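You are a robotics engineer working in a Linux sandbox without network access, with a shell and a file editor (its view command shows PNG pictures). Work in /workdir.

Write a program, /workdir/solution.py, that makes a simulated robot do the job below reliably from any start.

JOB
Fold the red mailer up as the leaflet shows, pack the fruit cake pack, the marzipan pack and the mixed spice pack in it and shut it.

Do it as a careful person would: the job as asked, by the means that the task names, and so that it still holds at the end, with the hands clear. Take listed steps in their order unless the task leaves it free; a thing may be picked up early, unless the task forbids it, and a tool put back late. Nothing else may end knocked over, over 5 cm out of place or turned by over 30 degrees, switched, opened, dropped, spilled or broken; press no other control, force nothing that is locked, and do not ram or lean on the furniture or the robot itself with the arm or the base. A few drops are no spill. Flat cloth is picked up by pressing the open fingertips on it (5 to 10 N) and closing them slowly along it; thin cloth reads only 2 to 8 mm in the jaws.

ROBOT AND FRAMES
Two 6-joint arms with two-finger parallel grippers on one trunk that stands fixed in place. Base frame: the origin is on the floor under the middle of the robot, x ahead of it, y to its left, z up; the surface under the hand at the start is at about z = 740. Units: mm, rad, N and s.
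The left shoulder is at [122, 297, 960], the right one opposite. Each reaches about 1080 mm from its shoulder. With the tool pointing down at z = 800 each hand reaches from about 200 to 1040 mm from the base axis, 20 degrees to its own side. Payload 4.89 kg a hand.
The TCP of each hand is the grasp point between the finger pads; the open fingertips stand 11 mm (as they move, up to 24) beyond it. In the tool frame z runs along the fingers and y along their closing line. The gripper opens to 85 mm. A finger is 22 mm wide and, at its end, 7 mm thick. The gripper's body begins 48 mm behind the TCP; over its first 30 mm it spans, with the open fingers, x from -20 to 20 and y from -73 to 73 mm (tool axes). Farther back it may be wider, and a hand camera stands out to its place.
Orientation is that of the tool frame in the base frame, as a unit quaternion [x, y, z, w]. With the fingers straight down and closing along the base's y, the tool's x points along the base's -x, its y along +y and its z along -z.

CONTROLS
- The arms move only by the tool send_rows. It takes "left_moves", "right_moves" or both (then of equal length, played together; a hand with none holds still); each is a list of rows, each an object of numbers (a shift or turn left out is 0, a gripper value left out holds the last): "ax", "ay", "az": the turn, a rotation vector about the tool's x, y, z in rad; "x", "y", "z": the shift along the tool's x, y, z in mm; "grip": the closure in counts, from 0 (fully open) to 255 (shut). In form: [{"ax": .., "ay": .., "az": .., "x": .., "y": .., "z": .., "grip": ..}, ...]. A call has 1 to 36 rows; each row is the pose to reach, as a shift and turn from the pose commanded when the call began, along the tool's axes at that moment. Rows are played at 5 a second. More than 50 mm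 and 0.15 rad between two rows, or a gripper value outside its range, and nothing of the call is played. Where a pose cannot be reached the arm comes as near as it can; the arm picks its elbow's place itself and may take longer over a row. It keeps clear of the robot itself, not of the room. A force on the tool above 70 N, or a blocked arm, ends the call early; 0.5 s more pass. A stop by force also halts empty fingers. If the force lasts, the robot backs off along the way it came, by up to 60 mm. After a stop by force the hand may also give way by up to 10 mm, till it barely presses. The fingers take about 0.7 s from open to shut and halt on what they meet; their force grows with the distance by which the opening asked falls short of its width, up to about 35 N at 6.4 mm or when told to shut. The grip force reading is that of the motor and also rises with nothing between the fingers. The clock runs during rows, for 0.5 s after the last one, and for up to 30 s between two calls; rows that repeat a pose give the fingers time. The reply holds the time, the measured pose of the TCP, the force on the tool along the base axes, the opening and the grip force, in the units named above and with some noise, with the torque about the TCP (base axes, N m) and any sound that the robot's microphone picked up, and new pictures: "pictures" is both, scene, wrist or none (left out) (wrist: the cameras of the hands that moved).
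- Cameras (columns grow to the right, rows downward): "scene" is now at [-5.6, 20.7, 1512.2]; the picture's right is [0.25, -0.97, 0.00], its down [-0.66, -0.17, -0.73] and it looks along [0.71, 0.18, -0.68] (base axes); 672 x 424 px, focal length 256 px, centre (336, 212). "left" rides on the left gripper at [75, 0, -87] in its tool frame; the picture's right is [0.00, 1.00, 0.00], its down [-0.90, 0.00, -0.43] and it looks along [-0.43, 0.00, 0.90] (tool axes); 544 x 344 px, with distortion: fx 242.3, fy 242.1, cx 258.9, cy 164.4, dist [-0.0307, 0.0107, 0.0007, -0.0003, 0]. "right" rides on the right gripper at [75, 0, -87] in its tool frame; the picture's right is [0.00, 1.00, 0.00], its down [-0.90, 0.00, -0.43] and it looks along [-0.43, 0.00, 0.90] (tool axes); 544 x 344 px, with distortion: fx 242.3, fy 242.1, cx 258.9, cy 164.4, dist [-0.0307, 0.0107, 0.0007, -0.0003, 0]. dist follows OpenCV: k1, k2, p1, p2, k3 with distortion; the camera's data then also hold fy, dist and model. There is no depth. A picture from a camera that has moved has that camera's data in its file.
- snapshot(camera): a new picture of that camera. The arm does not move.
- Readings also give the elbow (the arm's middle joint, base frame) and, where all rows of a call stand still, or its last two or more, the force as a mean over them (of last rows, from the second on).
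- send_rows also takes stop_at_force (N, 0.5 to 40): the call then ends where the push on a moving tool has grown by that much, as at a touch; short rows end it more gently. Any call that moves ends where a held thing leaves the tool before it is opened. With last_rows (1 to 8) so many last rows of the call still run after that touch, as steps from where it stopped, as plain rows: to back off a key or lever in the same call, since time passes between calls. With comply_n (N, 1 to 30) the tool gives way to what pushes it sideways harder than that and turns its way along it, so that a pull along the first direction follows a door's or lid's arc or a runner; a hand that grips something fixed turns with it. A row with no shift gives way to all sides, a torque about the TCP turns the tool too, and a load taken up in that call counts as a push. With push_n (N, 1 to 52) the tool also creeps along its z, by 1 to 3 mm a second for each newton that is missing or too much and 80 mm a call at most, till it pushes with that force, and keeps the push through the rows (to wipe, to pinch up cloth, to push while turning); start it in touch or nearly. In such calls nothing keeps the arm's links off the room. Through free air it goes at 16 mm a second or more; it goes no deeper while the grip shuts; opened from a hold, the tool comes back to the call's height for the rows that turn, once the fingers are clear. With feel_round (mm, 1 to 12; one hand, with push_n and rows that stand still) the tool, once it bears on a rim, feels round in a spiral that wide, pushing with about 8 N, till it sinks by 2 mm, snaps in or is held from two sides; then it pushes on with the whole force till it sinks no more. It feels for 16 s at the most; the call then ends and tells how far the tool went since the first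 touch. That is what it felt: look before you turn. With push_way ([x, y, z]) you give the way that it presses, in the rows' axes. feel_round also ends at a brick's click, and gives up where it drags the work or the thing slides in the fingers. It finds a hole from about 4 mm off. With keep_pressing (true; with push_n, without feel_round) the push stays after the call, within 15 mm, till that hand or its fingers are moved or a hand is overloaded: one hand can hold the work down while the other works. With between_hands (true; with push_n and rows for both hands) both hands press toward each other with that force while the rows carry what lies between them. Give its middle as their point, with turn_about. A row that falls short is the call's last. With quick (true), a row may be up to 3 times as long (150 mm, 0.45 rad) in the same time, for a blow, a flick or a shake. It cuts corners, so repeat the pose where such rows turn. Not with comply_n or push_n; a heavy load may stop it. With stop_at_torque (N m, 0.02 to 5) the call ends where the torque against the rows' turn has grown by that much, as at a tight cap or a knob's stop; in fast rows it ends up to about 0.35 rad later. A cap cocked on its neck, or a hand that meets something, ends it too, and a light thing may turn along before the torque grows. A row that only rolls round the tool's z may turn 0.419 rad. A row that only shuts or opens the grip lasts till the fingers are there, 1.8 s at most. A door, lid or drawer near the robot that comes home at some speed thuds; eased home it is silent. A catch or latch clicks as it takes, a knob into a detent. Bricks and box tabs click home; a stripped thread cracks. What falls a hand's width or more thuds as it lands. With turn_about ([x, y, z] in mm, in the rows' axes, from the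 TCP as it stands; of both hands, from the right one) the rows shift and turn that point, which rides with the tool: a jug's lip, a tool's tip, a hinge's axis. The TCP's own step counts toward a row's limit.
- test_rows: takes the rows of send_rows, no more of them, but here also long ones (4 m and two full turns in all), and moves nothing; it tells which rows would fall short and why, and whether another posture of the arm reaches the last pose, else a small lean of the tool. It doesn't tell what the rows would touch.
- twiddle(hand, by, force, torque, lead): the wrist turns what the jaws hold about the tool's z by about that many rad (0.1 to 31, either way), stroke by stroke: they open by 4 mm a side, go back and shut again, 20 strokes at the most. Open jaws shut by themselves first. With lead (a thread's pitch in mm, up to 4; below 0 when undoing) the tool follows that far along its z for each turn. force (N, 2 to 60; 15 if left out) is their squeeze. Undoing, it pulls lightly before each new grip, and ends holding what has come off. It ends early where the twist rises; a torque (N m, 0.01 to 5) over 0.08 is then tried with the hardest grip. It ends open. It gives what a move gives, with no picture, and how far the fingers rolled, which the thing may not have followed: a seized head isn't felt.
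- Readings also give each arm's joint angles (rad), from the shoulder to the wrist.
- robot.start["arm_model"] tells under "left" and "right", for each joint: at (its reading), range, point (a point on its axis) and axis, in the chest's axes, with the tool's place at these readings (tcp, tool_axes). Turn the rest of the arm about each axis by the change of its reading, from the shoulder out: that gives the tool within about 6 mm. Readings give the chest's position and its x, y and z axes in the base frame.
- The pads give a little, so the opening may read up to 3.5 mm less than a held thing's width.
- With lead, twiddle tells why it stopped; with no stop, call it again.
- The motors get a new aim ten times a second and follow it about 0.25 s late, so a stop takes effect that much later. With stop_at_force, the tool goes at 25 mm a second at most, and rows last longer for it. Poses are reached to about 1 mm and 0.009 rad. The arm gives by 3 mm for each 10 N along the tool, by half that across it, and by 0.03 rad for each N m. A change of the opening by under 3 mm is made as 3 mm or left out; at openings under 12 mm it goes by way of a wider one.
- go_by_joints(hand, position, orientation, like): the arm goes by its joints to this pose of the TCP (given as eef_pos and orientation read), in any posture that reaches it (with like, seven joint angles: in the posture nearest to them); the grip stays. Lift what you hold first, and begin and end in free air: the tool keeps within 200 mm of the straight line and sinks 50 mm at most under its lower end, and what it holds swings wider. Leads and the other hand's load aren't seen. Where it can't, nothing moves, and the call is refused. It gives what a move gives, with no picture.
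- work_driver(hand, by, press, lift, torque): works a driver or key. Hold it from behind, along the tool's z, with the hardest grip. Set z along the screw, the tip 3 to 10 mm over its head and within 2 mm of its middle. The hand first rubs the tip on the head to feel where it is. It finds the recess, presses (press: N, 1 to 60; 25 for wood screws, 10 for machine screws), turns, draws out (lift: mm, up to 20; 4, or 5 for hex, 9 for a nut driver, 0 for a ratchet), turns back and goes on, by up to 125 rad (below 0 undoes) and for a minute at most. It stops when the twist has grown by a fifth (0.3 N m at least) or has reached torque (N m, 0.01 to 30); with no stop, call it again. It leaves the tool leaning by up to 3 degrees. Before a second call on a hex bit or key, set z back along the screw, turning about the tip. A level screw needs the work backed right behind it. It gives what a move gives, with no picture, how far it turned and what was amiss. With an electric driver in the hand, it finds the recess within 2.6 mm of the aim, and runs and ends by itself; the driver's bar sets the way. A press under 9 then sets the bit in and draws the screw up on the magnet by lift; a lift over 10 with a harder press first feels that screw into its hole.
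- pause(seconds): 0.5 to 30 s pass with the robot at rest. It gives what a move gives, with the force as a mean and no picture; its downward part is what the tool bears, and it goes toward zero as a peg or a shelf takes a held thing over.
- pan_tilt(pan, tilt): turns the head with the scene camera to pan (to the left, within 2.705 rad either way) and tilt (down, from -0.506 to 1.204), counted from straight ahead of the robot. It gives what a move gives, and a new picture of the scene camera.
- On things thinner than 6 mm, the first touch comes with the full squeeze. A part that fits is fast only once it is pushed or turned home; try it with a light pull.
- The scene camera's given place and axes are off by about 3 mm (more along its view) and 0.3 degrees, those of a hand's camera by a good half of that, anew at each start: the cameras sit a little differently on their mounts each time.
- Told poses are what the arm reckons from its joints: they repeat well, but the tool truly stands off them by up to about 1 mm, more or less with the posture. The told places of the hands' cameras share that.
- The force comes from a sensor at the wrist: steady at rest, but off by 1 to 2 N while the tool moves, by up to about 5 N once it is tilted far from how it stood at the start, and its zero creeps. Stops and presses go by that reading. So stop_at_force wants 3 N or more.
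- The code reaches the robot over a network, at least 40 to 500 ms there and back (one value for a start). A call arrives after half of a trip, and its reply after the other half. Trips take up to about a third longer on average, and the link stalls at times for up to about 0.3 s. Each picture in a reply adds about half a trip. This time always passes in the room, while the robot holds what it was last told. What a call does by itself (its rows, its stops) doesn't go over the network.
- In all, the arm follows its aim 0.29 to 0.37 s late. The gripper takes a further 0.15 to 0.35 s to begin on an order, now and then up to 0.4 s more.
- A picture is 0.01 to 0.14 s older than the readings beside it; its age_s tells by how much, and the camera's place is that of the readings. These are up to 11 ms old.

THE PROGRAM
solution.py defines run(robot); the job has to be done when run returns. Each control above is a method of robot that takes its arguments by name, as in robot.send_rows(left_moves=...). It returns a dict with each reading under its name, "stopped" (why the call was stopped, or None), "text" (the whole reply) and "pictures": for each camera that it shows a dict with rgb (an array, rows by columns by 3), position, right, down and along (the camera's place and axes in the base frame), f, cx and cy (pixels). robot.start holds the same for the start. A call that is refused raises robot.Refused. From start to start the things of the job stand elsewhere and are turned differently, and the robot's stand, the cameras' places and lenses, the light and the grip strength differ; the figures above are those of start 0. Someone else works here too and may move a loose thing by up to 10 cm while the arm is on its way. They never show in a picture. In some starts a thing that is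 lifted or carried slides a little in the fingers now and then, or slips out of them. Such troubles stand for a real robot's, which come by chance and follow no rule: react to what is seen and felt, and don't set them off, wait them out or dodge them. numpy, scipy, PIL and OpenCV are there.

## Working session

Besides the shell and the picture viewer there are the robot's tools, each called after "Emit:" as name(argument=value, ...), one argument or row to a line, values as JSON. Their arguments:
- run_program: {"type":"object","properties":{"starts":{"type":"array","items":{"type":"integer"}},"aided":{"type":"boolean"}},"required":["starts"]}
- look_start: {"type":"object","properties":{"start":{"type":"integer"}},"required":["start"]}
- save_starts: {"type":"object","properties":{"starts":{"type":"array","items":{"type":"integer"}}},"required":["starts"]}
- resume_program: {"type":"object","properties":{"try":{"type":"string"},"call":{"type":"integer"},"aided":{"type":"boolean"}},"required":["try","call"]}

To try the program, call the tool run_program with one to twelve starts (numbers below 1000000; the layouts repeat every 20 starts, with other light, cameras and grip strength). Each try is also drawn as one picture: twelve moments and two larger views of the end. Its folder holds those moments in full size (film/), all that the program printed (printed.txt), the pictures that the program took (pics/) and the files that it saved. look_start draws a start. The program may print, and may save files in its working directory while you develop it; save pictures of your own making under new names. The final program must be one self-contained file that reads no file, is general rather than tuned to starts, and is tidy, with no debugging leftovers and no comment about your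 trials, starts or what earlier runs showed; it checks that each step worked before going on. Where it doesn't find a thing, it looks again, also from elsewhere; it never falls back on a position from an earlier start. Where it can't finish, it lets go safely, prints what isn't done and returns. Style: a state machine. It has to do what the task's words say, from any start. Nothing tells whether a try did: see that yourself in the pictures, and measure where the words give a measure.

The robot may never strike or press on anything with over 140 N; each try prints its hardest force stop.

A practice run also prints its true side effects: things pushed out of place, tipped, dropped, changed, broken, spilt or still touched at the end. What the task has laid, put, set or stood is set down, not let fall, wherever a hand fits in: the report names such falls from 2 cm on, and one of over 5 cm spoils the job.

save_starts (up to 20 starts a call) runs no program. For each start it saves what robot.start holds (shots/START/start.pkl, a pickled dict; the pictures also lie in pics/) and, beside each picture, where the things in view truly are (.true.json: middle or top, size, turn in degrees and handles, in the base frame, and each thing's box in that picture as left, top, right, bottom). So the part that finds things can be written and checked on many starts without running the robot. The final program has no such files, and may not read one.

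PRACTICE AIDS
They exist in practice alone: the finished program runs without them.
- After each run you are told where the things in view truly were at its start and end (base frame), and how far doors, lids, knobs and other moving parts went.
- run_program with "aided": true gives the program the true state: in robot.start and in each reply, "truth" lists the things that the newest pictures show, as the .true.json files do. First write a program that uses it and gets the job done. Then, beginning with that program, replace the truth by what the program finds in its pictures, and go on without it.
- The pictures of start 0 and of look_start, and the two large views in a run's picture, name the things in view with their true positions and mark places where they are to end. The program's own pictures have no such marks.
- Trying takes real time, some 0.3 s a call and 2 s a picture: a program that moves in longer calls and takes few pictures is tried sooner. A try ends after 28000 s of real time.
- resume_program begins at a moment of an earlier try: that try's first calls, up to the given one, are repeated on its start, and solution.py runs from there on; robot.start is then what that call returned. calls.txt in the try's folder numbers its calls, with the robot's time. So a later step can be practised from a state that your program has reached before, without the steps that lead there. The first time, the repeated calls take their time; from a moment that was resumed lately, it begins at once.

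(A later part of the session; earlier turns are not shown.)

```bash
cd /workdir; cat src/d_fold.py src/e_pack.py dev/dbg.py
```

```text
FRONT_FACING = -79.0    # the mailer's yaw at which both arms get at it alike


def own_side(hand):
    return heading(FRONT_FACING) * side_of(hand)


def leaning(way, tilt):
    """Tool axes that lean out that way, with the camera on the upper side."""
    return tool(-way, way, tilt)


def arc(length, out, angle):
    return length * (out * np.cos(np.radians(angle)) + UP * np.sin(np.radians(angle)))


class Folder:
    """The moves that fold the mailer."""

    def ready(self, hand):
        home = unit((self.rig.arm[hand].foot - self.box.centre) * vec(1, 1, 0))
        for share in np.linspace(0.0, 1.0, 6):
            out = unit(own_side(hand) * (1 - share) + home * share)
            pose = Pose(self.box.centre + out * 210 + UP * 220, leaning(out, 40), SHUT)
            if self.rig.arm[hand].reaches(pose, 0.6):
                break
        return pose

    def stand_back(self, *hands):
        self.rig.play({hand: self.rig.route(hand, self.ready(hand), self.box.centre[2] + 200) for hand in hands})

    def holding(self, hand, box, u, v, tilt=40.0):
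        for swing in (0, 15, 30):
            out = turn(UP, -swing * side_of(hand)) @ own_side(hand)
            pose = Pose(box.at(u, v, CARD + FACE * np.sin(np.radians(tilt))), leaning(out, tilt), SHUT)
            if self.rig.arm[hand].reaches(pose, 0.5):
                return pose
        return None

    def hold(self, hand, pose, force, steeper=0.0):
        """Presses the base of the mailer to the table, coming in more steeply and leaning over once it presses."""
        rig, edge, axis = self.rig, pose.tip - FACE * pose.axes[:, 0], pose.axes[:, 1]
        first = pose.turned(edge, axis, -steeper)
        rig.reach(hand, first.backed(130).moved(UP * 20), first.moved(UP * 20), first.moved(UP * 4))
        rig.push(hand, -UP, force, keep_pressing=not steeper, dwell=1)
        if steeper:
            now = rig.aim[hand]
            edge = now.tip - FACE * now.axes[:, 0]
            rig.push(hand, -UP, force, *[now.turned(edge, axis, angle) for angle in np.linspace(0, steeper, 9)[1:]],
                     keep_pressing=True, dwell=1)

    def let_go(self, hand):
        self.rig.reach(hand, self.rig.aim[hand].moved(UP * 35), step=20)
        self.rig.reach(hand, self.rig.aim[hand].backed(130))

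    def upright(self, hand, point, out):
        """Fingers straight down with a flat side towards a flap's edge, the camera outwards if the wrist allows it."""
        for camera in (out, -out):
            if self.rig.arm[hand].reaches(Pose(point, tool(camera))):
                return tool(camera)
        return None

    def prise(self, hand, hinge, out, length, axes, force):
        """Lifts a flat flap by the friction on its edge until its crease takes a set, and comes down before the edge."""
        rig = self.rig
        start = Pose(hinge + out * (length + FACE + 6), axes, SHUT)
        rig.reach(hand, *rig.route(hand, start.moved(UP * 15), hinge[2] + 120), start.moved(UP * 3))
        rig.push(hand, -UP, 5, dwell=3)

        start = rig.aim[hand].moved(UP * 0.6)
        rig.move(hand, start)
        rig.push(hand, -out, force, dwell=8)

        for low, high in ((0, 12), (12, 32), (32, 54)):
            now = rig.aim[hand].moved(-arc(length, out, low))
            rig.push(hand, -arc(1.0, out, low * 1.4), force,
                     *[now.moved(arc(length, out, angle)) for angle in np.linspace(low, high, 7)[1:]])
            pass
        rig.reach(hand, Pose((*start.tip[:2], rig.aim[hand].tip[2]), axes).moved(out * 8), start.moved(UP * 12 + out * 8))

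    def wall_worker(self, box, v):
        return "right" if box.way(0, v) @ own_side("right") > 0 else "left"

    def fold_front_wall(self):
        rig, box = self.rig, self.box
        hand = self.wall_worker(box, -1)
        out = box.way(0, -1)
        side = box.way(1, 0) @ own_side(hand)
        sign = 1.0 if side > 0 else -1.0
        axes = self.upright(hand, box.at(0, -135), out)
        self.hold(other(hand), self.holding(other(hand), box, -22 * sign, 30, 45), 35)
        self.prise(hand, box.at(-22 * sign, -HALF_WIDTH), out, 57.3, axes, 16)
        self.note("set")
        hinge = box.at(40 * side, -HALF_WIDTH)
        line = [(66, 3), (54, 3), (47, 14), (38, 24), (20, 34), (0, 38)]
        path = [Pose(hinge + out * (ahead + FACE) + UP * height, axes) for ahead, height in line]
        bend = [box.folded({"front wall": angle}).point("front wall", 40 * side, -HALF_WIDTH - 44) for angle in (105, 122, 140, 158)]
        path += [Pose(point + out * (FACE + 1) + UP, axes) for point in bend]
        rig.move(hand, *path, step=15)
        rig.wait(4.0)
        self.note("over")
        rig.move(hand, *path[-2:-7:-1], path[-6].moved(out * 15 + UP * 60))
        self.let_go(other(hand))

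    def carry(self, hand, centre, yaw):
        """Takes the mailer by its front wall, slides it to another place and turns it there, clear of the table."""
        rig, box = self.rig, self.box
        turning = wrap(yaw - box.yaw)
        stages = [box.placed(centre, box.yaw + turning * k / 8) for k in range(9)]

        def pinch(stage, sign, tilt=0.0, lift=0.0):
            pose = Pose(stage.at(0, -HALF_WIDTH, 18), tool(stage.way(sign, 0)))
            return pose.turned(stage.at(0, -HALF_WIDTH), stage.way(1, 0), tilt).moved(UP * lift)

        for sign in (1, -1):
            path = ([pinch(box, sign), pinch(box, sign, 0, 1), pinch(stages[0], sign, 0, 1)]
                    + [pinch(stage, sign, 24, 9) for stage in stages] + [pinch(stages[-1], sign, 8, 3), pinch(stages[-1], sign)])
            rolls = [rig.arm[hand].solve(pose) for pose in path]
            if all(rig.arm[hand].reaches(pose) for pose in path) and np.abs(np.diff(np.array(rolls)[:, -1])).max() < 2:
                break
        else:
            return False
        above = path[0].moved(box.way(0, -1) * 4).gripping(counts(45))
        rig.reach(hand, *rig.route(hand, above.moved(UP * 70), box.centre[2] + 240))
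        rig.move(hand, above.moved(UP * 20), path[0])
        rig.move(hand, path[0].gripping(SHUT), dwell=4)
        rig.move(hand, *path[1:4], step=25, swing=0.11)
        rig.move(hand, *path[4:], step=25, swing=0.11)
        away = path[-1].moved(stages[-1].way(0, -1) * 4).gripping(counts(40))
        rig.move(hand, path[-1].gripping(counts(40)), away, away, away.moved(UP * 80))
        self.box = stages[-1]
        return True

    def wing_lift(self, hand, box):
        """Poses in which the side of the fingertips lifts the lid by the edge of a wing."""
        side, path = side_of(hand), []
        axes = tool(box.way(side, 0), box.way(side, 0), 45)
        for angle in range(-6, 104, 6):
            bent = box.folded({"back wall": angle})
            edge, along = bent.point(hand + " lid wing", side * 129.5, 196), bent.frame("lid")[0][:, 1]
            below = unit(np.cross(along, axes[:, 2])) * -side
            clear = FACE * abs(axes[:, 0] @ below) + BACK * abs(axes[:, 1] @ below) + CARD / 2
            path.append(Pose(edge + below * clear, axes, SHUT).backed(min(angle, 30) / 6 - 25))
        return path

    def fold_back_wall(self, hand):
        """Starts the fold at the lid wing that hangs over the table's edge, then presses the wall over from behind."""
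        rig, box = self.rig, self.box
        out, aside = box.way(0, 1), box.way(side_of(hand), 0)
        self.hold(other(hand), self.holding(other(hand), box, 0, -25, 42), 35, 30)
        lift = self.wing_lift(hand, box)
        rig.reach(hand, *rig.route(hand, lift[0].moved(aside * 45), box.centre[2] + 150))
        self.fine(hand, lift, step=15)
        rig.wait(2.0)
        self.note("started")
        axes = tool(out, out, 45)
        path = [box.folded({"back wall": angle}).touching("back wall", 0, HALF_WIDTH + radius, axes)
                for angle, radius in BACK_PATH]
        corner = Pose(box.at(side_of(hand) * 170, 290, 100), tool(unit(out + aside), unit(out + aside), 45))
        rig.reach(hand, *lift[-2:6:-1], lift[7].moved(aside * 50), corner, Pose(box.at(0, 290, 90), axes), step=30)
        self.fine(hand, path, step=12)
        rig.wait(4.0)
        self.note("over")
        rig.reach(hand, *path[-2:-7:-1], path[-6].moved(out * 45), path[-6].moved(out * 150 + UP * 40), step=25)
        self.let_go(other(hand))

    def fold_ear(self, hand, end):
        """Folds an ear well past square, so that it springs back to square."""
        rig, box, side = self.rig, self.box, side_of(hand)
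        ear, wall, sign = f"{hand} {end} ear", f"{end} wall", 1.0 if end == "back" else -1.0
        rest = box.folds[wall]
        path = []
        for angle, wall_angle, tilt, swing in EAR_PATH:
            axes = leaning(turn(UP, -swing * side * (end == "back")) @ box.way(side, 0), tilt)
            bent = box.folded({ear: angle, wall: rest + wall_angle})
            path.append(bent.touching(ear, side * 131, sign * (HALF_WIDTH + 22), axes))
        outside = path[0].moved(box.way(0, sign) * 34 - box.way(side, 0) * 6)
        rig.reach(hand, outside.moved(box.way(side, 0) * 60 + UP * 70), outside.moved(box.way(side, 0) * 25), outside)
        self.fine(hand, path, step=15)
        rig.wait(4.0)
        rig.move(hand, *path[-2:2:-1], path[3].moved(box.way(side, 0) * 50 + UP * 20), step=25)

    def raise_side(self, hand):
        """Stands an outer wall up against the ears."""
        rig, box, side = self.rig, self.box, side_of(hand)
        out, hinge = box.way(side, 0), box.at(side * HALF_LENGTH, 0)
        self.prise(hand, hinge + out * WALL_HEIGHT, out, 61.2, tool(-out), 11)
        self.note("set")
        self.raise_side2(hand)

    def raise_side2(self, hand):
        rig, box, side = self.rig, self.box, side_of(hand)
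        out, hinge = box.way(side, 0), box.at(side * HALF_LENGTH, 0, CARD / 2)
        axes = leaning(out, 45)
        path = [Pose(hinge + out * ahead + UP * 8, axes) for ahead in (140, 89)]
        path += [Pose(hinge + arc(82, out, angle) - axes[:, 0] * FACE, axes) for angle in range(24, 106, 9)]
        rig.reach(hand, path[0])
        self.fine(hand, path[1:], step=9)
        rig.wait(2.0)
        rig.move(hand, *path[-2:-6:-1], path[-5].moved(out * 35), path[-5].moved(out * 70 + UP * 60), step=25)

    def square_walls(self, hand, lid=None):
        """Nudges the front and back walls inwards, since folding the ears lets them sag."""
        rig, box, side = self.rig, self.box, side_of(hand)
        axes = leaning(box.way(side, 0), 50)
        start = box.folds["back wall"]
        lid = box.folds["lid"] if lid is None else lid
        path = [box.folded({"back wall": wall, "lid": box.folds["lid"] + (lid - box.folds["lid"]) * more})
                .touching(hand + " lid wing", side * 92, 190, axes)
                for wall, more in ((start - 14, 0), ((start + 95) / 2, 0), (95, 0), (95, 0.5), (95, 1))]
        rig.reach(hand, *rig.route(hand, path[0].moved(box.way(side, 0) * 60), box.centre[2] + 160))
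        rig.move(hand, *path, step=20, dwell=3)
        self.note("back squared")
        rig.move(hand, path[1], path[1].moved(box.way(side, 0) * 70 + UP * 30), step=25)
        axes = tool(box.way(0, -1))
        path = [Pose(box.at(side * 60, -HALF_WIDTH - FACE - ahead, 40), axes) for ahead in (35, -4)]
        rig.reach(hand, path[0].moved(box.way(side, 0) * 90 + UP * 130), path[0].moved(UP * 110), path[0])
        rig.move(hand, path[1], step=15, dwell=1)
        self.note("front squared")
        rig.move(hand, path[0], path[0].moved(UP * 110), step=25)

    def hold_by_ear(self, hand):
        """Takes a back ear, pulls the back wall upright by it and presses the mailer to the table."""
        rig, box, side = self.rig, self.box, side_of(hand)
        grip = box.point(f"{hand} back ear", side * 124, HALF_WIDTH + 24)
        pose = Pose(grip, tool(box.way(0, -1)), counts(28))
        rig.reach(hand, *rig.route(hand, pose.moved(UP * 70), box.centre[2] + 200))
        rig.move(hand, pose, step=20)
        rig.move(hand, pose.gripping(SHUT), dwell=3)
        self.note("ear held")

    def pull_ear(self, hand):
        rig, box = self.rig, self.box
        hinge = box.at(0, HALF_WIDTH, CARD / 2)
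        rig.move(hand, rig.aim[hand].turned(hinge, box.way(1, 0), 92 - box.folds["back wall"]), swing=0.07)
        rig.push(hand, -UP, 14, keep_pressing=True, dwell=1)
        self.note("ear pulled")

    def roll_side(self, hand):
        """Rolls an inner wall over the ears with one finger while the other comes down outside the outer wall."""
        rig, box, side = self.rig, self.box, side_of(hand)

        def at(inner_pad, height, opening=0.0, tilt=0.0):
            return Pose(box.at(side * (inner_pad + opening / 2), -8, height - draw_back(opening)),
                        tool(box.way(0, -1), box.way(side, 0), tilt), counts(opening))

        path = [at(pad, height, 0.0, tilt) for pad, height, tilt in ROLL_PATH]
        rig.reach(hand, *rig.route(hand, path[0], box.centre[2] + 200))
        rig.move(hand, *path[1:5], step=12)
        self.pull_ear(other(hand))
        self.fine(hand, path[5:], step=4)
        rig.wait(3.0)
        self.note("pressed")
        self.fine(hand, [at(pad, height, 97 - pad) for pad, height in TUCK_PATH], step=4)
        rig.move(hand, at(85, TUCK_PATH[-1][1], 10).gripping(SHUT), dwell=4)
        self.note(f"pinched {rig.width(hand)}")
        rig.move(hand, rig.aim[hand].gripping(counts(rig.width(hand) + 24)), dwell=2)
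        rig.move(hand, rig.aim[hand].moved(UP * 100))


BACK_PATH = ((34, 192), (50, 185), (62, 150), (74, 105), (86, 60), (98, 46), (112, 46), (126, 46), (142, 46), (157, 46), (172, 46))
ROLL_PATH = ((175, 45, 35), (150, 55, 35), (128, 69, 30), (108, 74, 25), (94, 73, 20), (88, 70, 12), (85, 65, 5), (84, 61, 0), (84, 56, 0))
TUCK_PATH = ((72, 63), (58, 62), (50, 58), (53, 45), (58, 37), (64, 30), (71, 25), (78, 21))
EAR_PATH = ((0, 0, 45, 0), (25, 5, 45, 0), (50, 8, 45, 0), (75, 8, 42, 5), (100, 4, 38, 10), (120, -3, 34, 15),
            (140, -7, 30, 20), (158, -9, 28, 22))


class Grasp:
    """A way to hold a pack: where the camera points seen from its length, the tilt towards the camera, the height."""

    def __init__(self, camera, tilt, height):
        self.camera, self.tilt, self.height = camera, tilt, height

    def span(self, pack):
        return pack.size[1] if self.camera % 180 == 0 else pack.size[0]

    def pose(self, pack):
        """The pose in which the fingertips, which draw back as they open, stand beside the pack."""
        camera = heading(pack.yaw + self.camera)
        axes = tool(camera, camera, self.tilt)
        height = self.height + FACE * abs(np.sin(np.radians(self.tilt)))
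        tips = pack.foot + UP * height - camera * np.tan(np.radians(self.tilt)) * (pack.size[2] - height) / 2
        return Pose(tips + axes[:, 2] * draw_back(self.span(pack)), axes)


def draw_back(width):
    """How far the fingertips stand behind their shut place at this opening."""
    return 57.2 - np.sqrt(57.5 ** 2 - (width / 2 - 5.5) ** 2)


class Packer:
    """The moves that handle the packs."""

    def take(self, hand, pack, grasp):
        rig, pose, span = self.rig, grasp.pose(pack), grasp.span(pack)
        pose = pose.gripping(counts(span + 30))
        rig.move(hand, *rig.route(hand, pose.moved(UP * 60), pack.foot[2] + 150), pose.moved(UP * 25))
        rig.move(hand, pose, step=15)
        rig.move(hand, pose.gripping(counts(span - 3.5)), dwell=4)
        self.note(f"took {rig.width(hand)}")

    def put(self, hand, pack, grasp, height):
        rig, pose, span = self.rig, grasp.pose(pack), grasp.span(pack)
        rig.move(hand, *rig.route(hand, pose.moved(UP * 12), pose.tip[2] + height), step=30)
        rig.move(hand, pose.moved(UP * 0.5), step=6)
        rig.move(hand, pose.gripping(counts(span + 7)), dwell=3)
        rig.move(hand, pose.moved(UP * 90))


class Dev(Folder,Packer):
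    def __init__(s,robot):
        s.rig=Rig(robot); s.robot=robot; s.box=Mailer((0,0,740),0); s.packs={}; s.see(); np.set_printoptions(precision=1,suppress=True)
    def truth(s): return {t['name']:t for t in s.rig.reply['truth']}
    def see(s):
        T=s.truth()
        if 'red mailer' in T:
            m=T['red mailer']; s.box=s.box.placed(vec(*m['centre'][:2],740),m['yaw'])
        s.box=s.box.folded({k[11:]:t['now'] for k,t in T.items() if 'now' in t and 'mailer' in k})
        for n in PACK_SIZES:
            if n in T: s.packs[n]=Pack(n,vec(*T[n]['centre'])-UP*PACK_SIZES[n][2]/2,T[n]['yaw'])
    def park(s,name,x,y):
        for k in range(2):
            p=s.packs[name]
            g=min((Grasp(c,0,5) for c in(0,180)),key=lambda g:np.cos(np.radians(p.yaw+g.camera)))
            s.rig.move('left',*s.rig.route('left',g.pose(p).moved(UP*(150-60*k)),900)); s.see()
        p=s.packs[name]; s.take('left',p,g); s.put('left',Pack(name,(x,y,740),180-g.camera),g,35); s.see()
    def note(s,tag):
        if type(s.robot).__name__=='Sim': return s.robot.note(tag)
        r=s.rig.reply; T=s.truth(); m=T.get('red mailer',{})
        an=' '.join(f"{k[11:].replace('left ','L').replace('right ','R').replace(' wall','').replace('wall ','').replace(' ','').replace('ontear','e').replace('ackear','e')}={t['now']:.0f}" for k,t in sorted(T.items()) if abs(t.get('now',0)-s.last.get(k,0))>1.5 and 'now' in t and not s.last.update({k:t['now']}))
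        ex=[l[:110] for l in r['text'].split('\n') if not l.startswith(('left_','right_','chest','head','time_s','left joints','right joints','stops so'))]
        pl=f"{[round(x) for x in m.get('centre',[])]} {m.get('yaw')} {m.get('tilt') or ''}"; pl,s.pl=('' if pl==getattr(s,'pl','') else pl),pl
        print(f"[{tag}] {r['time_s']:.0f}",pl,an,'F',s.rig.force('left').round().astype(int),s.rig.force('right').round().astype(int),ex or '')
    FINE=False; last={}
    def fine(s,hand,path,**kw):
        if not s.FINE: return s.rig.move(hand,*path,**kw)
        for i,p in enumerate(path): s.rig.move(hand,p,**kw); s.note(f'.{i}')
```

```bash
cd /workdir; cat dev/e19.py dev/e20.py; ls runs/036_start9 runs/036_start9/pics | head -40; cat runs/036_start9/printed.txt | tail -20; cat dev/mont.py
```

```text
def run(robot):
    j=Dev(robot); rig=j.rig
    j.let_go('left'); j.see(); j.note('free')
    j.hold_by_ear('left'); j.see()
    j.FINE=True
    j.roll_side('right'); j.note('x')
    rig.move('left',rig.aim['left'].gripping(counts(28)),dwell=2); rig.move('left',rig.aim['left'].backed(120)); j.stand_back('left','right'); j.note('x')
    rig.play({h:[rig.aim[h]] for h in HANDS},pictures='both')
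def run(robot):
    j=Dev(robot); rig=j.rig; j.see(); j.note('0'); box=j.box
    rig.push('left',-UP,14,keep_pressing=True,dwell=1)
    p=rig.aim['right']; u=(p.tip-box.centre)@box.way(1,0); print(u)
    rig.move('right',p.gripping(counts(14)),dwell=3); j.note(f'open {rig.width("right")}')
    f=box.way(0,-1); q=Pose(box.at(u,25,34),tool(f,f,45))
    rig.move('right',q,step=8,swing=.08); j.note('lean')
    for d in (3,6,9,12,15,18,21,24,27):
        rig.move('right',q.moved(-UP*d)); j.note(f'd{d} {rig.width("right")} {rig.measured("right").tip[2]:.1f}')
        if rig.force('right')[2]>35: break
    p=rig.aim['right']
    rig.move('right',p.gripping(SHUT),dwell=3); j.note(f'shut {rig.width("right")}')
    rig.play({h:[rig.aim[h]] for h in HANDS},pictures='both')
    rig.move('right',p.gripping(counts(36)),dwell=3); j.note('open')
    rig.move('right',rig.aim['right'].moved(UP*70)); j.note('up')
runs/036_start9:
calls.txt
film
film.png
pics
printed.txt
solution.py

runs/036_start9/pics:
204_left.json
204_left.png
204_right.json
204_right.png
204_scene.json
204_scene.png
[0] 363 [694, 160, 742] -78.0  back=92 front=86 Lbe=91 Lfre=94 Linner=20 Louter=49 Ltop=3 lid=-22 Rfre=90 Rinner=111 Router=90 Rtop=69 F [-1  3 14] [ 1 -1  1] 
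90.78805330128813
[open 14.7] 366  Rinner=108 Rtop=67 F [-1  2 14] [0 2 0] 
[lean] 369 [700, 158, 741] -75.0  Lbe=88 Rtop=61 F [ 0  2 13] [-3  0  3] 
[d3 15.4 773.6] 370   F [ 0  2 13] [-2  1  5] 
[d6 15.7 770.5] 371   F [ 0  3 13] [1 0 5] 
[d9 15.7 767.5] 372  Rtop=63 F [ 0  3 14] [0 0 6] 
[d12 15.7 766.4] 372  Rinner=109 F [ 0  2 13] [-2 -2 10] 
[d15 15.7 766.3] 373   F [ 1  3 13] [-3 -2 15] 
[d18 15.4 760.7] 374  Rfre=91 F [ 1  1 15] [-1 -4  9] 
[d21 15.4 760.6] 375   F [ 0  3 13] [-3 -4 16] 
[d24 15.7 760.3] 376  Rtop=65 F [ 0  3 13] [-3 -4 20] 
[d27 15.7 759.9] 377   F [ 0  3 14] [-3 -5 25] 
[shut 10.2] 379 [700, 159, 741] -75.0  Rinner=114 Rtop=66 F [-1  4 15] [ 0 -9 25] 
[open] 382  Rbe=90 Rinner=95 Rlidwing=20 Rtop=69 F [ 0  4 14] [ 0 -8 26] 
[up] 383  Rinner=88 Rtop=56 F [-2  3 15] [-1  2  2] 
import sys,numpy as np
from PIL import Image,ImageDraw
out,cols,scale=sys.argv[1],int(sys.argv[2]),float(sys.argv[3])
ims=[]
for f in sys.argv[4:]:
    im=Image.open(f).convert('RGB'); im=im.resize((int(im.width*scale),int(im.height*scale)),Image.LANCZOS)
    ImageDraw.Draw(im).text((3,3),'/'.join(f.split('/')[-1:]),fill=(0,255,255)); ims.append(im)
w=max(i.width for i in ims);h=max(i.height for i in ims);rows=(len(ims)+cols-1)//cols
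M=Image.new('RGB',(w*cols,h*rows))
for k,im in enumerate(ims): M.paste(im,((k%cols)*w,(k//cols)*h))
M.save(out)
```

```bash
cd /workdir; cat dev/sim.py
```

```text
"""Rough offline model of the cell, for designing motions."""
import numpy as np, mujoco, cv2, pickle, copy
from scipy.spatial.transform import Rotation as Rot
from scipy.spatial import ConvexHull
unit=lambda v: np.asarray(v,float)/np.linalg.norm(v)
exec(open('/workdir/dev/kin.py').read())
sym=lambda P:P+[(-u,v) for u,v in P[::-1]]
PAN={'base':(None,None,None,0,sym([(93.4,-58.9),(93.4,58.9)])),
 'front wall':('base',(0,-58.9),(-1,0),180,sym([(90,-116.2),(90,-58.9)])),
 'back wall':('base',(0,58.9),(1,0),180,sym([(90,58.9),(90,117)])),
 'lid':('back wall',(0,117),(1,0),164,sym([(82,117),(82,231.6)])),
 'tuck flap':('lid',(0,231.6),(1,0),152,sym([(76,231.6),(76,268),(71,279),(60,283.5)]))}
for n,s in(('right',1),('left',-1)):
    m=lambda P:[(s*u,v) for u,v in P]
    PAN[n+' front ear']=('front wall',(s*90,0),(0,-s),52,m([(90,-62),(141,-62),(143.5,-64.5),(143.5,-98.5),(119,-112),(90,-114.2)]))
    PAN[n+' back ear']=('back wall',(s*90,0),(0,-s),52,m([(90,62),(141,62),(143.5,64.5),(143.5,99),(119,112.5),(90,115)]))
    PAN[n+' outer wall']=('base',(s*93.4,0),(0,-s),119,m([(93.4,-60),(151.5,-60),(151.5,60),(93.4,60)]))
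    PAN[n+' wall top']=(n+' outer wall',(s*151.5,0),(0,-s),112,m([(151.5,-56),(158.2,-56),(158.2,56),(151.5,56)]))
    PAN[n+' inner wall']=(n+' wall top',(s*158.2,0),(0,-s),112,m([(158.2,-55.7),(212.7,-53),(212.7,53),(158.2,55.7)]))
    PAN[n+' lid wing']=('lid',(s*82,0),(0,-s),105,m([(82,120),(94,124),(108,136),(120,152),(129.5,168),(129.5,208),(82,225)]))
PACKS={'fruit cake pack':((96,44,30),.08,(230,220,190)),'marzipan pack':((72,34,18),.04,(220,190,40)),'mixed spice pack':((56,36,20),.02,(30,130,60))}
def f(v,k=1e-3): return ' '.join(f'{x*k:.6g}' for x in np.ravel(v))
def prism(P,ax,a,b):
    return np.array([np.insert(np.array(p,float),ax,t) for p in P for t in(a,b)])
def circ(r,n=12,c=(0,0)): return [(c[0]+r*np.cos(t),c[1]+r*np.sin(t)) for t in np.arange(n)*2*np.pi/n]
def bar(a,b,r): return circ(r,8,a)+circ(r,8,b)
class Sim:
    class Refused(Exception): pass
    def __init__(s,start=12,pos=(690,20),yaw=-90,edge=600,packs=None,rest=None,ratio=1.,table=None):
        s.args=dict(start=start,pos=pos,yaw=yaw,edge=edge,packs=packs,rest=rest,ratio=ratio,table=table)
        st=pickle.load(open(f'/workdir/shots/{start}/start.pkl','rb')); s.st=st; s.ratio=ratio
        s.arm={h:Arm(st['arm_model'][h],np.array(st['chest position'])) for h in('left','right')}
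        s.q={h:s.arm[h].q0.copy() for h in s.arm}; s.verts={}; s.col={}; meshes=[]
        def geom(name,V,col,cls,mass=None):
            s.verts[name]=np.array(V,float); s.col[name]=col; meshes.append(f'<mesh name="{name}" vertex="{f(V)}"/>')
            return f'<geom name="{name}" type="mesh" mesh="{name}" class="{cls}"'+(f' mass="{mass}"' if mass else '')+'/>'
        def panel(n):
            par,pv,ax,L,P=PAN[n]; V=prism(P,2,-1.5,1.5); area=ConvexHull(P).volume
            x=f'<body name="{n}">' if par else f'<body name="{n}" pos="{f([*pos,741.5])}" euler="0 0 {np.radians(yaw)}"><freejoint name="base"/>'
            if par: x+=f'<joint name="{n}" pos="{f([*pv,0])}" axis="{ax[0]} {ax[1]} 0" damping="{L*2e-5}" armature="3e-5"/>'
            x+=geom(n,V,(190,40,40) if par else (150,30,30),'card',area*5e-7)
            return x+''.join(panel(k) for k in PAN if PAN[k][0]==n)+'</body>'
        body=panel('base'); eq=act=exc=''
        for n in('left','right'):
            exc+=f'<exclude body1="{n} outer wall" body2="{n} inner wall"/>'
        for h in('left','right'):
            p=st[h+'_eef_pos']; c=(90,110,200) if h=='left' else (90,170,110); cl='g'+h[0]
            body+=f'<body name="{h}_m" mocap="true" pos="{f(p)}" quat="0 0 1 0"><site name="{h}_m"/></body>'
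            body+=f'<body name="{h}" pos="{f(p)}" quat="0 0 1 0" gravcomp="1"><joint name="{h}" type="free"/><site name="{h}"/><inertial pos="0 0 0" mass="1.5" diaginertia=".01 .01 .01"/>'
            body+=geom(h+'_palm',prism([(-28,-49),(28,-49),(42,-80),(38,-98),(-38,-98),(-42,-80)],0,-19,19),c,cl)
            body+=geom(h+'_can',prism(circ(38),2,-95,-215),c,cl)+geom(h+'_plug',prism([(-33,-22),(-54,-22),(-54,22),(-33,22)],2,-80,-125),c,cl)
            body+=geom(h+'_cam',prism([(63,-93),(83,-82),(100,-104),(78,-116)],1,-22,22),c,cl)+geom(h+'_stalk',prism(bar((36,-120),(70,-103),5),1,-10,10),c,cl)
            for k in(1,-1):
                n=f'{h}{k}'; m=lambda P:[(k*y,z) for y,z in P]; I='<inertial pos="0 0 0" mass=".02" diaginertia="1e-5 1e-5 1e-5"/>'
                body+=f'<body name="{n}a" gravcomp="1">{I}<joint name="{n}a" pos="{f([0,k*13.2,-78])}" axis="{k} 0 0" armature=".002" damping=".3"/>'
                body+=geom(n+'_link',prism(m(bar((13.2,-78),(38,-48.5),6)),0,-19,19),c,cl)+geom(n+'_link2',prism(m(bar((38,-48.5),(50.2,-34),5.5)),0,-14.5,14.5),c,cl)
                body+=f'<body name="{n}f" gravcomp="1">{I}<joint name="{n}f" pos="{f([0,k*50.2,-34])}" axis="{k} 0 0" armature=".002"/>'
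                body+=geom(n+'_pad',prism(m([(42.5,-27),(49.4,-27),(49.4,10.5),(42.5,10.5)]),0,-11,11),(200,200,200),cl)
                body+=geom(n+'_back',prism(m([(49,-28),(55.5,-28),(54,4),(49,4)]),0,-8,8),c,cl)
                body+=geom(n+'_heel',prism(m([(46,-28),(56,-26),(70,-34),(74,-41),(68,-46),(48,-38)]),0,-13,13),c,cl)+'</body></body>'
                body+=f'<body name="{n}b" gravcomp="1">{I}<joint name="{n}b" pos="{f([0,k*30.6,-84])}" axis="{k} 0 0" armature=".002"/>'
                body+=geom(n+'_coupler',prism(m(bar((62.1,-88),(67.8,-40.3),6)),0,-8,8),c,cl)+geom(n+'_driver',prism(m(bar((30.6,-84),(62,-82),8)),0,-12,12),c,cl)+'</body>'
                eq+=f'<joint joint1="{n}f" joint2="{n}a" polycoef="0 -1 0 0 0" solref=".004 1" solimp=".99 .999 .001"/><joint joint1="{n}b" joint2="{n}a" solref=".004 1" solimp=".99 .999 .001"/>'
            body+='</body>'; eq+=f'<joint joint1="{h}1a" joint2="{h}-1a" solref=".004 1" solimp=".99 .999 .001"/>'
            for g,k,d in(('1 0 0 0 0 0',4000,130),('0 1 0 0 0 0',4000,130),('0 0 1 0 0 0',2400,100),('0 0 0 1 0 0',33,1),('0 0 0 0 1 0',33,1),('0 0 0 0 0 1',33,1)):
                act+=f'<position site="{h}" refsite="{h}_m" gear="{g}" kp="{k}" kv="{d}"/>'
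            act+=f'<position name="{h}" joint="{h}1a" kp="60" forcerange="-3.8 3.8"/>'
        for n,(x,y,a) in (packs or {}).items():
            sz,ms,c=PACKS[n]; V=prism([(i*sz[0]/2,j*sz[1]/2) for i,j in((1,1),(1,-1),(-1,-1),(-1,1))],2,-sz[2]/2,sz[2]/2)
            body+=f'<body name="{n}" pos="{f([x,y,740+sz[2]/2])}" euler="0 0 {np.radians(a)}"><freejoint/>{geom(n,V,c,"pack",ms)}</body>'
        s.packs=list(packs or {})
        tc,ta=table or ((edge+350,310),0); s.table=(tc,ta)
        xml=f'''<mujoco><compiler angle="radian"/><option timestep=".002" integrator="implicitfast" cone="elliptic" impratio="30"/>
<default><geom solref=".006 1" solimp=".95 .99 .001" friction=".7"/><default class="card"><geom priority="2" solref=".008 1" friction=".45" contype="1" conaffinity="15"/></default>
<default class="pack"><geom contype="1" conaffinity="15"/></default>
<default class="gl"><geom contype="2" conaffinity="13"/></default><default class="gr"><geom contype="4" conaffinity="11"/></default></default>
<asset>{''.join(meshes)}</asset><worldbody><geom name="table" type="box" pos="{f([*tc,725])}" euler="0 0 {np.radians(ta)}" size=".35 .61 .015" contype="8" conaffinity="7"/>{body}</worldbody>
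<contact>{exc}</contact><equality>{eq}</equality><actuator>{act}</actuator></mujoco>'''
        s.m=mujoco.MjModel.from_xml_string(xml); s.d=mujoco.MjData(s.m)
        s.cr=[n for n in PAN if n!='base']; s.jid=np.array([s.m.joint(n).id for n in s.cr]); s.qa=s.m.jnt_qposadr[s.jid]
        s.My=np.array([PAN[n][3]*.9e-3 for n in s.cr]); s.rest=np.radians([(rest or {}).get(n,0.) for n in s.cr]); s.top=np.abs(s.rest)/.6
        s.d.qpos[s.qa]=s.rest; s.held=np.zeros(len(s.cr)); s.click={}
        s.cmd={h:(np.array(st[h+'_eef_pos']),np.diag([-1.,1,-1])) for h in s.arm}; s.g={h:0. for h in s.arm}; s.gnow=dict(s.g)
        s.hull={}
        for n,V in s.verts.items():
            H=ConvexHull(V); F={}
            for sx,e in zip(H.simplices,H.equations): F.setdefault(tuple(np.round(e,3)),set()).update(sx)
            s.hull[n]=[]
            for e,ids in F.items():
                P=V[list(ids)]; c=P.mean(0); a=unit(P[0]-c); b=np.cross(e[:3],a); s.hull[n].append((P[np.argsort(np.arctan2((P-c)@b,(P-c)@a))],np.array(e[:3])))
        s.frames=[]; s.touch={}; s.minel={h:9 for h in s.arm}; s.warn=set(); s.fmax=0
        mujoco.mj_forward(s.m,s.d); s.creases(); s.start=s.reply()
    def save(s,fn): pickle.dump((s.args,{k:getattr(s,k) for k in('q','rest','top','held','click','cmd','g','gnow')},{k:getattr(s.d,k).copy() for k in('qpos','qvel','ctrl','mocap_pos','mocap_quat')},s.d.time),open(fn,'wb'))
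    @staticmethod
    def load(fn):
        a,x,d,t=pickle.load(open(fn,'rb')); s=Sim(**a); s.__dict__.update(x); s.d.time=t
        for k,v in d.items(): getattr(s.d,k)[:]=v
        s.creases(); mujoco.mj_forward(s.m,s.d); s.start=s.reply(); return s
    def creases(s,dt=.02):
        q=s.d.qpos[s.qa]; s.top=np.maximum(s.top,np.abs(q)); span=np.maximum(np.radians(17),np.radians(10.5)+.38*s.top)/s.ratio
        s.rest=np.clip(s.rest,q-span,q+span); lim=span*.92
        s.rest+=(np.clip(s.rest,q-lim,q+lim)-s.rest)*dt/2.5
        k=s.My/.162*(.29-.07*np.minimum(1,s.top/1.75))/span; r=s.rest.copy()
        for n in('left','right'):
            i=[s.cr.index(n+x) for x in(' outer wall',' wall top',' inner wall')]
            if np.degrees(q[i[1]]+q[i[2]])>177 and abs(np.degrees(q[i].sum())-270)<8 and n not in s.click: s.click[n]=s.d.time
            if n in s.click: r[i]=np.pi/2; k[i]=2
        s.m.jnt_stiffness[s.jid]=k; s.m.qpos_spring[s.qa]=r
    def pose(s,n): b=s.d.body(n); return b.xpos*1e3,b.xmat.reshape(3,3).copy()
    def force(s,h):
        F=np.zeros(3); w=np.zeros(6); root=s.m.body(h).id
        for i,c in enumerate(s.d.contact):
            r=[s.m.body_rootid[s.m.geom_bodyid[g]]==root for g in(c.geom1,c.geom2)]
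            if r[0]!=r[1]:
                mujoco.mj_contactForce(s.m,s.d,i,w); F+=c.frame.reshape(3,3).T@w[:3]*(1 if r[1] else -1)
                k=(s.m.geom(c.geom1).name,s.m.geom(c.geom2).name); k=k if r[0] else k[::-1]
                if w[0]>.2: k=(k[0][0]+'_'+k[0].split('_')[1],k[1]); s.touch[k]=max(s.touch.get(k,0),w[0])
        s.fmax=max(s.fmax,np.linalg.norm(F)); return F
    def tick(s):
        for i,h in enumerate(('left','right')):
            p,R=s.cmd[h]; s.d.mocap_pos[i]=p/1e3; s.d.mocap_quat[i]=np.roll(Rot.from_matrix(R).as_quat(),1)
            s.gnow[h]+=np.clip(s.g[h]-s.gnow[h],-7,7); y=(85*(1-s.gnow[h]/255)-(6 if s.gnow[h]>=255 else 0))/2-5.5
            s.d.ctrl[7*i+6]=np.arcsin(37/57.5)-np.arcsin(y/57.5)
        s.creases(); mujoco.mj_step(s.m,s.d,10)
    def width(s,h): return 2*(57.5*np.sin(np.arcsin(37/57.5)-s.d.joint(h+'1a').qpos[0])+5.5)
    def reply(s,stopped=None,text=''):
        r=dict(time_s=round(s.d.time,1),stopped=stopped,text=text,pictures={},arm_model=s.st['arm_model']); r['chest position']=s.st['chest position']
        for h in s.arm:
            p,R=s.pose(h); r[h+'_eef_pos']=p.round(1).tolist(); r[h+'_orientation']=Rot.from_matrix(R).as_quat().tolist(); r[h+'_ft_force']=s.force(h).round(1).tolist()
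            r[h+'_gripper_width']=round(s.width(h),1); r[h+'_joint angles']=np.insert(s.q[h],2,0).tolist(); r[h+'_finger_force']=0
        T=[]
        for n in['base']+s.packs:
            p,R=s.pose(n); T.append(dict(name='red mailer' if n=='base' else n,centre=p.round(1).tolist(),yaw=round(np.degrees(np.arctan2(R[1,0],R[0,0])),1),tilt=round(np.degrees(np.arccos(min(1,R[2,2])))),size=(PACKS.get(n) or [0])[0]))
        T+=[dict(name='red mailer '+n,now=round(float(np.degrees(a)),1)) for n,a in zip(s.cr,s.d.qpos[s.qa])]; r['truth']=T
        return r
    def links(s,h):
        p,R,P,X=s.arm[h].fk(s.q[h]); n=X[1]*(1 if (P[1]-P[0])@X[1]>0 else -1)
        return [(P[1],P[2]+n*138,58),(P[2],P[3],45),(P[3]-n*30,P[4],42),(P[4]-unit(P[5]-P[4])*45,P[5],42),(P[5]-R[:,2]*55,p-R[:,2]*200,42)]
    def check(s):
        L={h:s.links(h)+[(s.cmd[h][0]-s.cmd[h][1][:,2]*200,s.cmd[h][0]-s.cmd[h][1][:,2]*110,40)] for h in s.arm}; t=np.linspace(0,1,9)[:,None]
        for i,(a,b,r) in enumerate(L['left']):
            for j,(c,d,q) in enumerate(L['right']):
                if np.linalg.norm((a+t*(b-a))[:,None]-(c+t*(d-c))[None],axis=-1).min()<r+q+15: s.warn.add(f'arms near {i}-{j}')
        for h in L:
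            for i,(a,b,r) in enumerate(L[h][1:]):
                if min(a[2],b[2])-r<750: s.warn.add(f'{h} link {i+1} low')
    def pause(s,seconds):
        for _ in range(int(seconds/.02)): s.tick()
        return s.reply()
    def send_rows(s,left_moves=None,right_moves=None,pictures=None,stop_at_force=None,push_n=None,push_way=(0,0,1),**kw):
        mv={h:r for h,r in(('left',left_moves),('right',right_moves)) if r}; c0=dict(s.cmd); F0={h:s.force(h) for h in mv}; stop=None; text=''; off=np.zeros(3)
        if push_n:
            push_n*=.85; ph=next(iter(mv)); way=c0[ph][1]@unit(push_way); Ff=-s.force(ph)@way
            for k in range(300):
                Ff+=(-s.force(ph)@way-Ff)*.3
                if Ff>.6*push_n: break
                off+=way*np.clip(push_n-Ff,-10,10)*.02*1.5; s.cmd[ph]=(c0[ph][0]+off,c0[ph][1]); s.tick()
        for i in range(len(next(iter(mv.values())))):
            a=dict(s.cmd); b={}; n=10
            for h in mv:
                r=mv[h][i]; p,R=c0[h]; b[h]=(p+off+R@[r.get(k,0) for k in'xyz'],R@Rot.from_rotvec([r.get(k,0) for k in('ax','ay','az')]).as_matrix())
                s.g[h]=r.get('grip',s.g[h]); s.q[h],e=s.arm[h].ik(*b[h],s.q[h]); s.minel[h]=min(s.minel[h],s.q[h][2])
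                if e>1: s.warn.add(f'{h} UNREACHABLE q={s.q[h].round(1)[[2,4,5]]}')
                if stop_at_force: n=max(n,int(np.linalg.norm(b[h][0]-a[h][0])/.5))
            s.check(); w={h:Rot.from_matrix(a[h][1].T@b[h][1]).as_rotvec() for h in mv}
            for k in range(1,n+1):
                for h in mv: s.cmd[h]=(a[h][0]+(b[h][0]-a[h][0])*k/n,a[h][1]@Rot.from_rotvec(w[h]*k/n).as_matrix())
                if push_n:
                    Ff+=(-s.force(ph)@way-Ff)*.3; d=way*np.clip(push_n-Ff,-10,10)*.02*1.5; off+=d
                    a[ph]=(a[ph][0]+d,a[ph][1]); b[ph]=(b[ph][0]+d,b[ph][1])
                s.tick()
                if stop_at_force or k%3==0:
                    F={h:s.force(h) for h in s.arm}
                    if any(np.linalg.norm(F[h])>70 for h in F): stop='force above 70 N'
                    if stop_at_force and any(np.linalg.norm(F[h]-F0[h])>stop_at_force for h in mv): stop='stopped in row: the force on the tool changed by as much as was asked'
                if stop: break
            if stop:
                for h in s.arm: s.cmd[h]=(s.pose(h)[0]+(s.cmd[h][0]-s.pose(h)[0])*.3,s.cmd[h][1])
                break
            if getattr(s,'film',0) and i%s.film==s.film-1: s.shot()
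        for _ in range(25):
            if push_n and not stop: Ff+=(-s.force(ph)@way-Ff)*.3; s.cmd[ph]=(s.cmd[ph][0]+way*np.clip(push_n-Ff,-10,10)*.02*1.5,s.cmd[ph][1])
            s.tick()
        if stop and '70' in stop and getattr(s,'strict',1): s.note('CRASH'); s.sheet('v2.png',[(0,1,-.2),(1,0,-.2),(0,0,-1)],cols=4,last=4,scale=.5); raise SystemExit
        return s.reply(stop,text)
    def polys(s):
        out=[]
        for n,H in s.hull.items():
            b=s.m.geom_bodyid[s.m.geom(n).id]; p=s.d.xpos[b]*1e3; R=s.d.xmat[b].reshape(3,3)
            out+=[(P@R.T+p,R@N,s.col[n]) for P,N in H]
        return out
    def shot(s,tag=''): s.frames.append((s.polys(),s.pose('base'),f'{s.d.time:.1f} {tag}'))
    def render(s,fr,view,W=320,H=250,scale=.8,centre=(0,0,60)):
        polys,(c,Rb),tag=fr; yaw=np.arctan2(Rb[1,0],Rb[0,0]); M=Rot.from_euler('z',yaw).as_matrix()
        z=M@unit(view); x=unit(np.cross(z,[0,0,1])) if abs(z[2])<.99 else M[:,0]; y=np.cross(z,x); C=np.array([x,y,z]); o=np.r_[c[:2],740]+M@np.array(centre,float)
        im=np.full((H,W,3),245,'u1'); zb=np.full((H,W),1e9); Y,X=np.mgrid[:H,:W]
        tc,ta=s.table; T=Rot.from_euler('z',ta,degrees=True).apply([[-350,-610,0],[350,-610,0],[350,610,0],[-350,610,0]])+[*tc,740]
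        px=lambda Q:Q[:,:2]*scale+[W/2,H/2]
        cv2.fillPoly(im,[px((T-o)@C.T).astype('i4')],(225,205,170))
        for P,N,col in polys:
            n=C@N
            if n[2]>-.01: continue
            Q=(P-o)@C.T; q=px(Q); x0,y0=np.maximum(q.min(0).astype(int)-1,0); x1,y1=np.minimum(q.max(0).astype(int)+2,[W,H])
            if x1<=x0 or y1<=y0: continue
            mk=np.zeros((y1-y0,x1-x0),'u1'); pp=[((q-[x0,y0])*16).astype('i4')]; cv2.fillPoly(mk,pp,1,8,4); cv2.polylines(mk,pp,True,2,1,8,4)
            D=np.clip((n@Q[0]-n[0]*(X[y0:y1,x0:x1]-W/2)/scale-n[1]*(Y[y0:y1,x0:x1]-H/2)/scale)/n[2],Q[:,2].min(),Q[:,2].max())
            ok=(mk>0)&(D<zb[y0:y1,x0:x1]); zb[y0:y1,x0:x1][ok]=D[ok]; sh=.75+.35*abs(N@unit([.3,.5,1]))
            im[y0:y1,x0:x1][ok]=np.clip(np.array(col)*sh,0,255); im[y0:y1,x0:x1][ok&(mk==2)]=np.array(col)*.4
        cv2.putText(im,tag,(3,12),0,.4,(0,0,0)); cv2.rectangle(im,(0,0),(W-1,H-1),(0,0,0)); return im
    def sheet(s,fn,views,cols=5,last=15,**kw):
        fr=s.frames[-4:] if last==4 else s.frames if len(s.frames)<=last else [s.frames[int(i)] for i in np.linspace(0,len(s.frames)-1,last)]
        ims=[np.vstack([s.render(x,v,**kw) for v in views]) for x in fr]; ims+=[ims[0]*0]*(-len(ims)%cols)
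        cv2.imwrite(fn,np.vstack([np.hstack(ims[i:i+cols]) for i in range(0,len(ims),cols)])[...,::-1])
    def note(s,tag,shot=True):
        r=s.reply(); m=r['truth'][0]
        an={n.replace('left ','L').replace('right ','R').replace(' wall','').replace('wall ','').replace(' ',''):round(float(np.degrees(a))) for n,a in zip(s.cr,s.d.qpos[s.qa]) if abs(a)>.03}
        print(f"[{tag}] t={r['time_s']}",m['centre'],m['yaw'],f"tilt{m['tilt']}",' '.join(f'{k}={v}' for k,v in an.items()),'|',' '.join(f'{a}>{b.replace("left ","L").replace("right ","R").replace(" ","")}:{v:.0f}' for (a,b),v in s.touch.items()),f'| Fmax {s.fmax:.0f} elbow {min(s.minel.values()):.2f}',sorted(s.warn)[:3] or '',s.click or '')
        s.touch={}; s.warn=set(); s.minel={h:9 for h in s.arm}; s.fmax=0
        if shot: s.shot(tag)
```

```bash
cd /workdir; python dev/mont.py v1.png 2 1.6 runs/036_start9/pics/204_right.png runs/036_start9/pics/204_left.png runs/036_start9/pics/204_scene.png; ls runs/036_start9/film
```

```text
00_362s.png
01_362s.png
02_362s.png
03_380s.png
04_380s.png
05_380s.png
06_380s.png
07_380s.png
08_380s.png
09_383s.png
10_383s.png
11_383s.png
```

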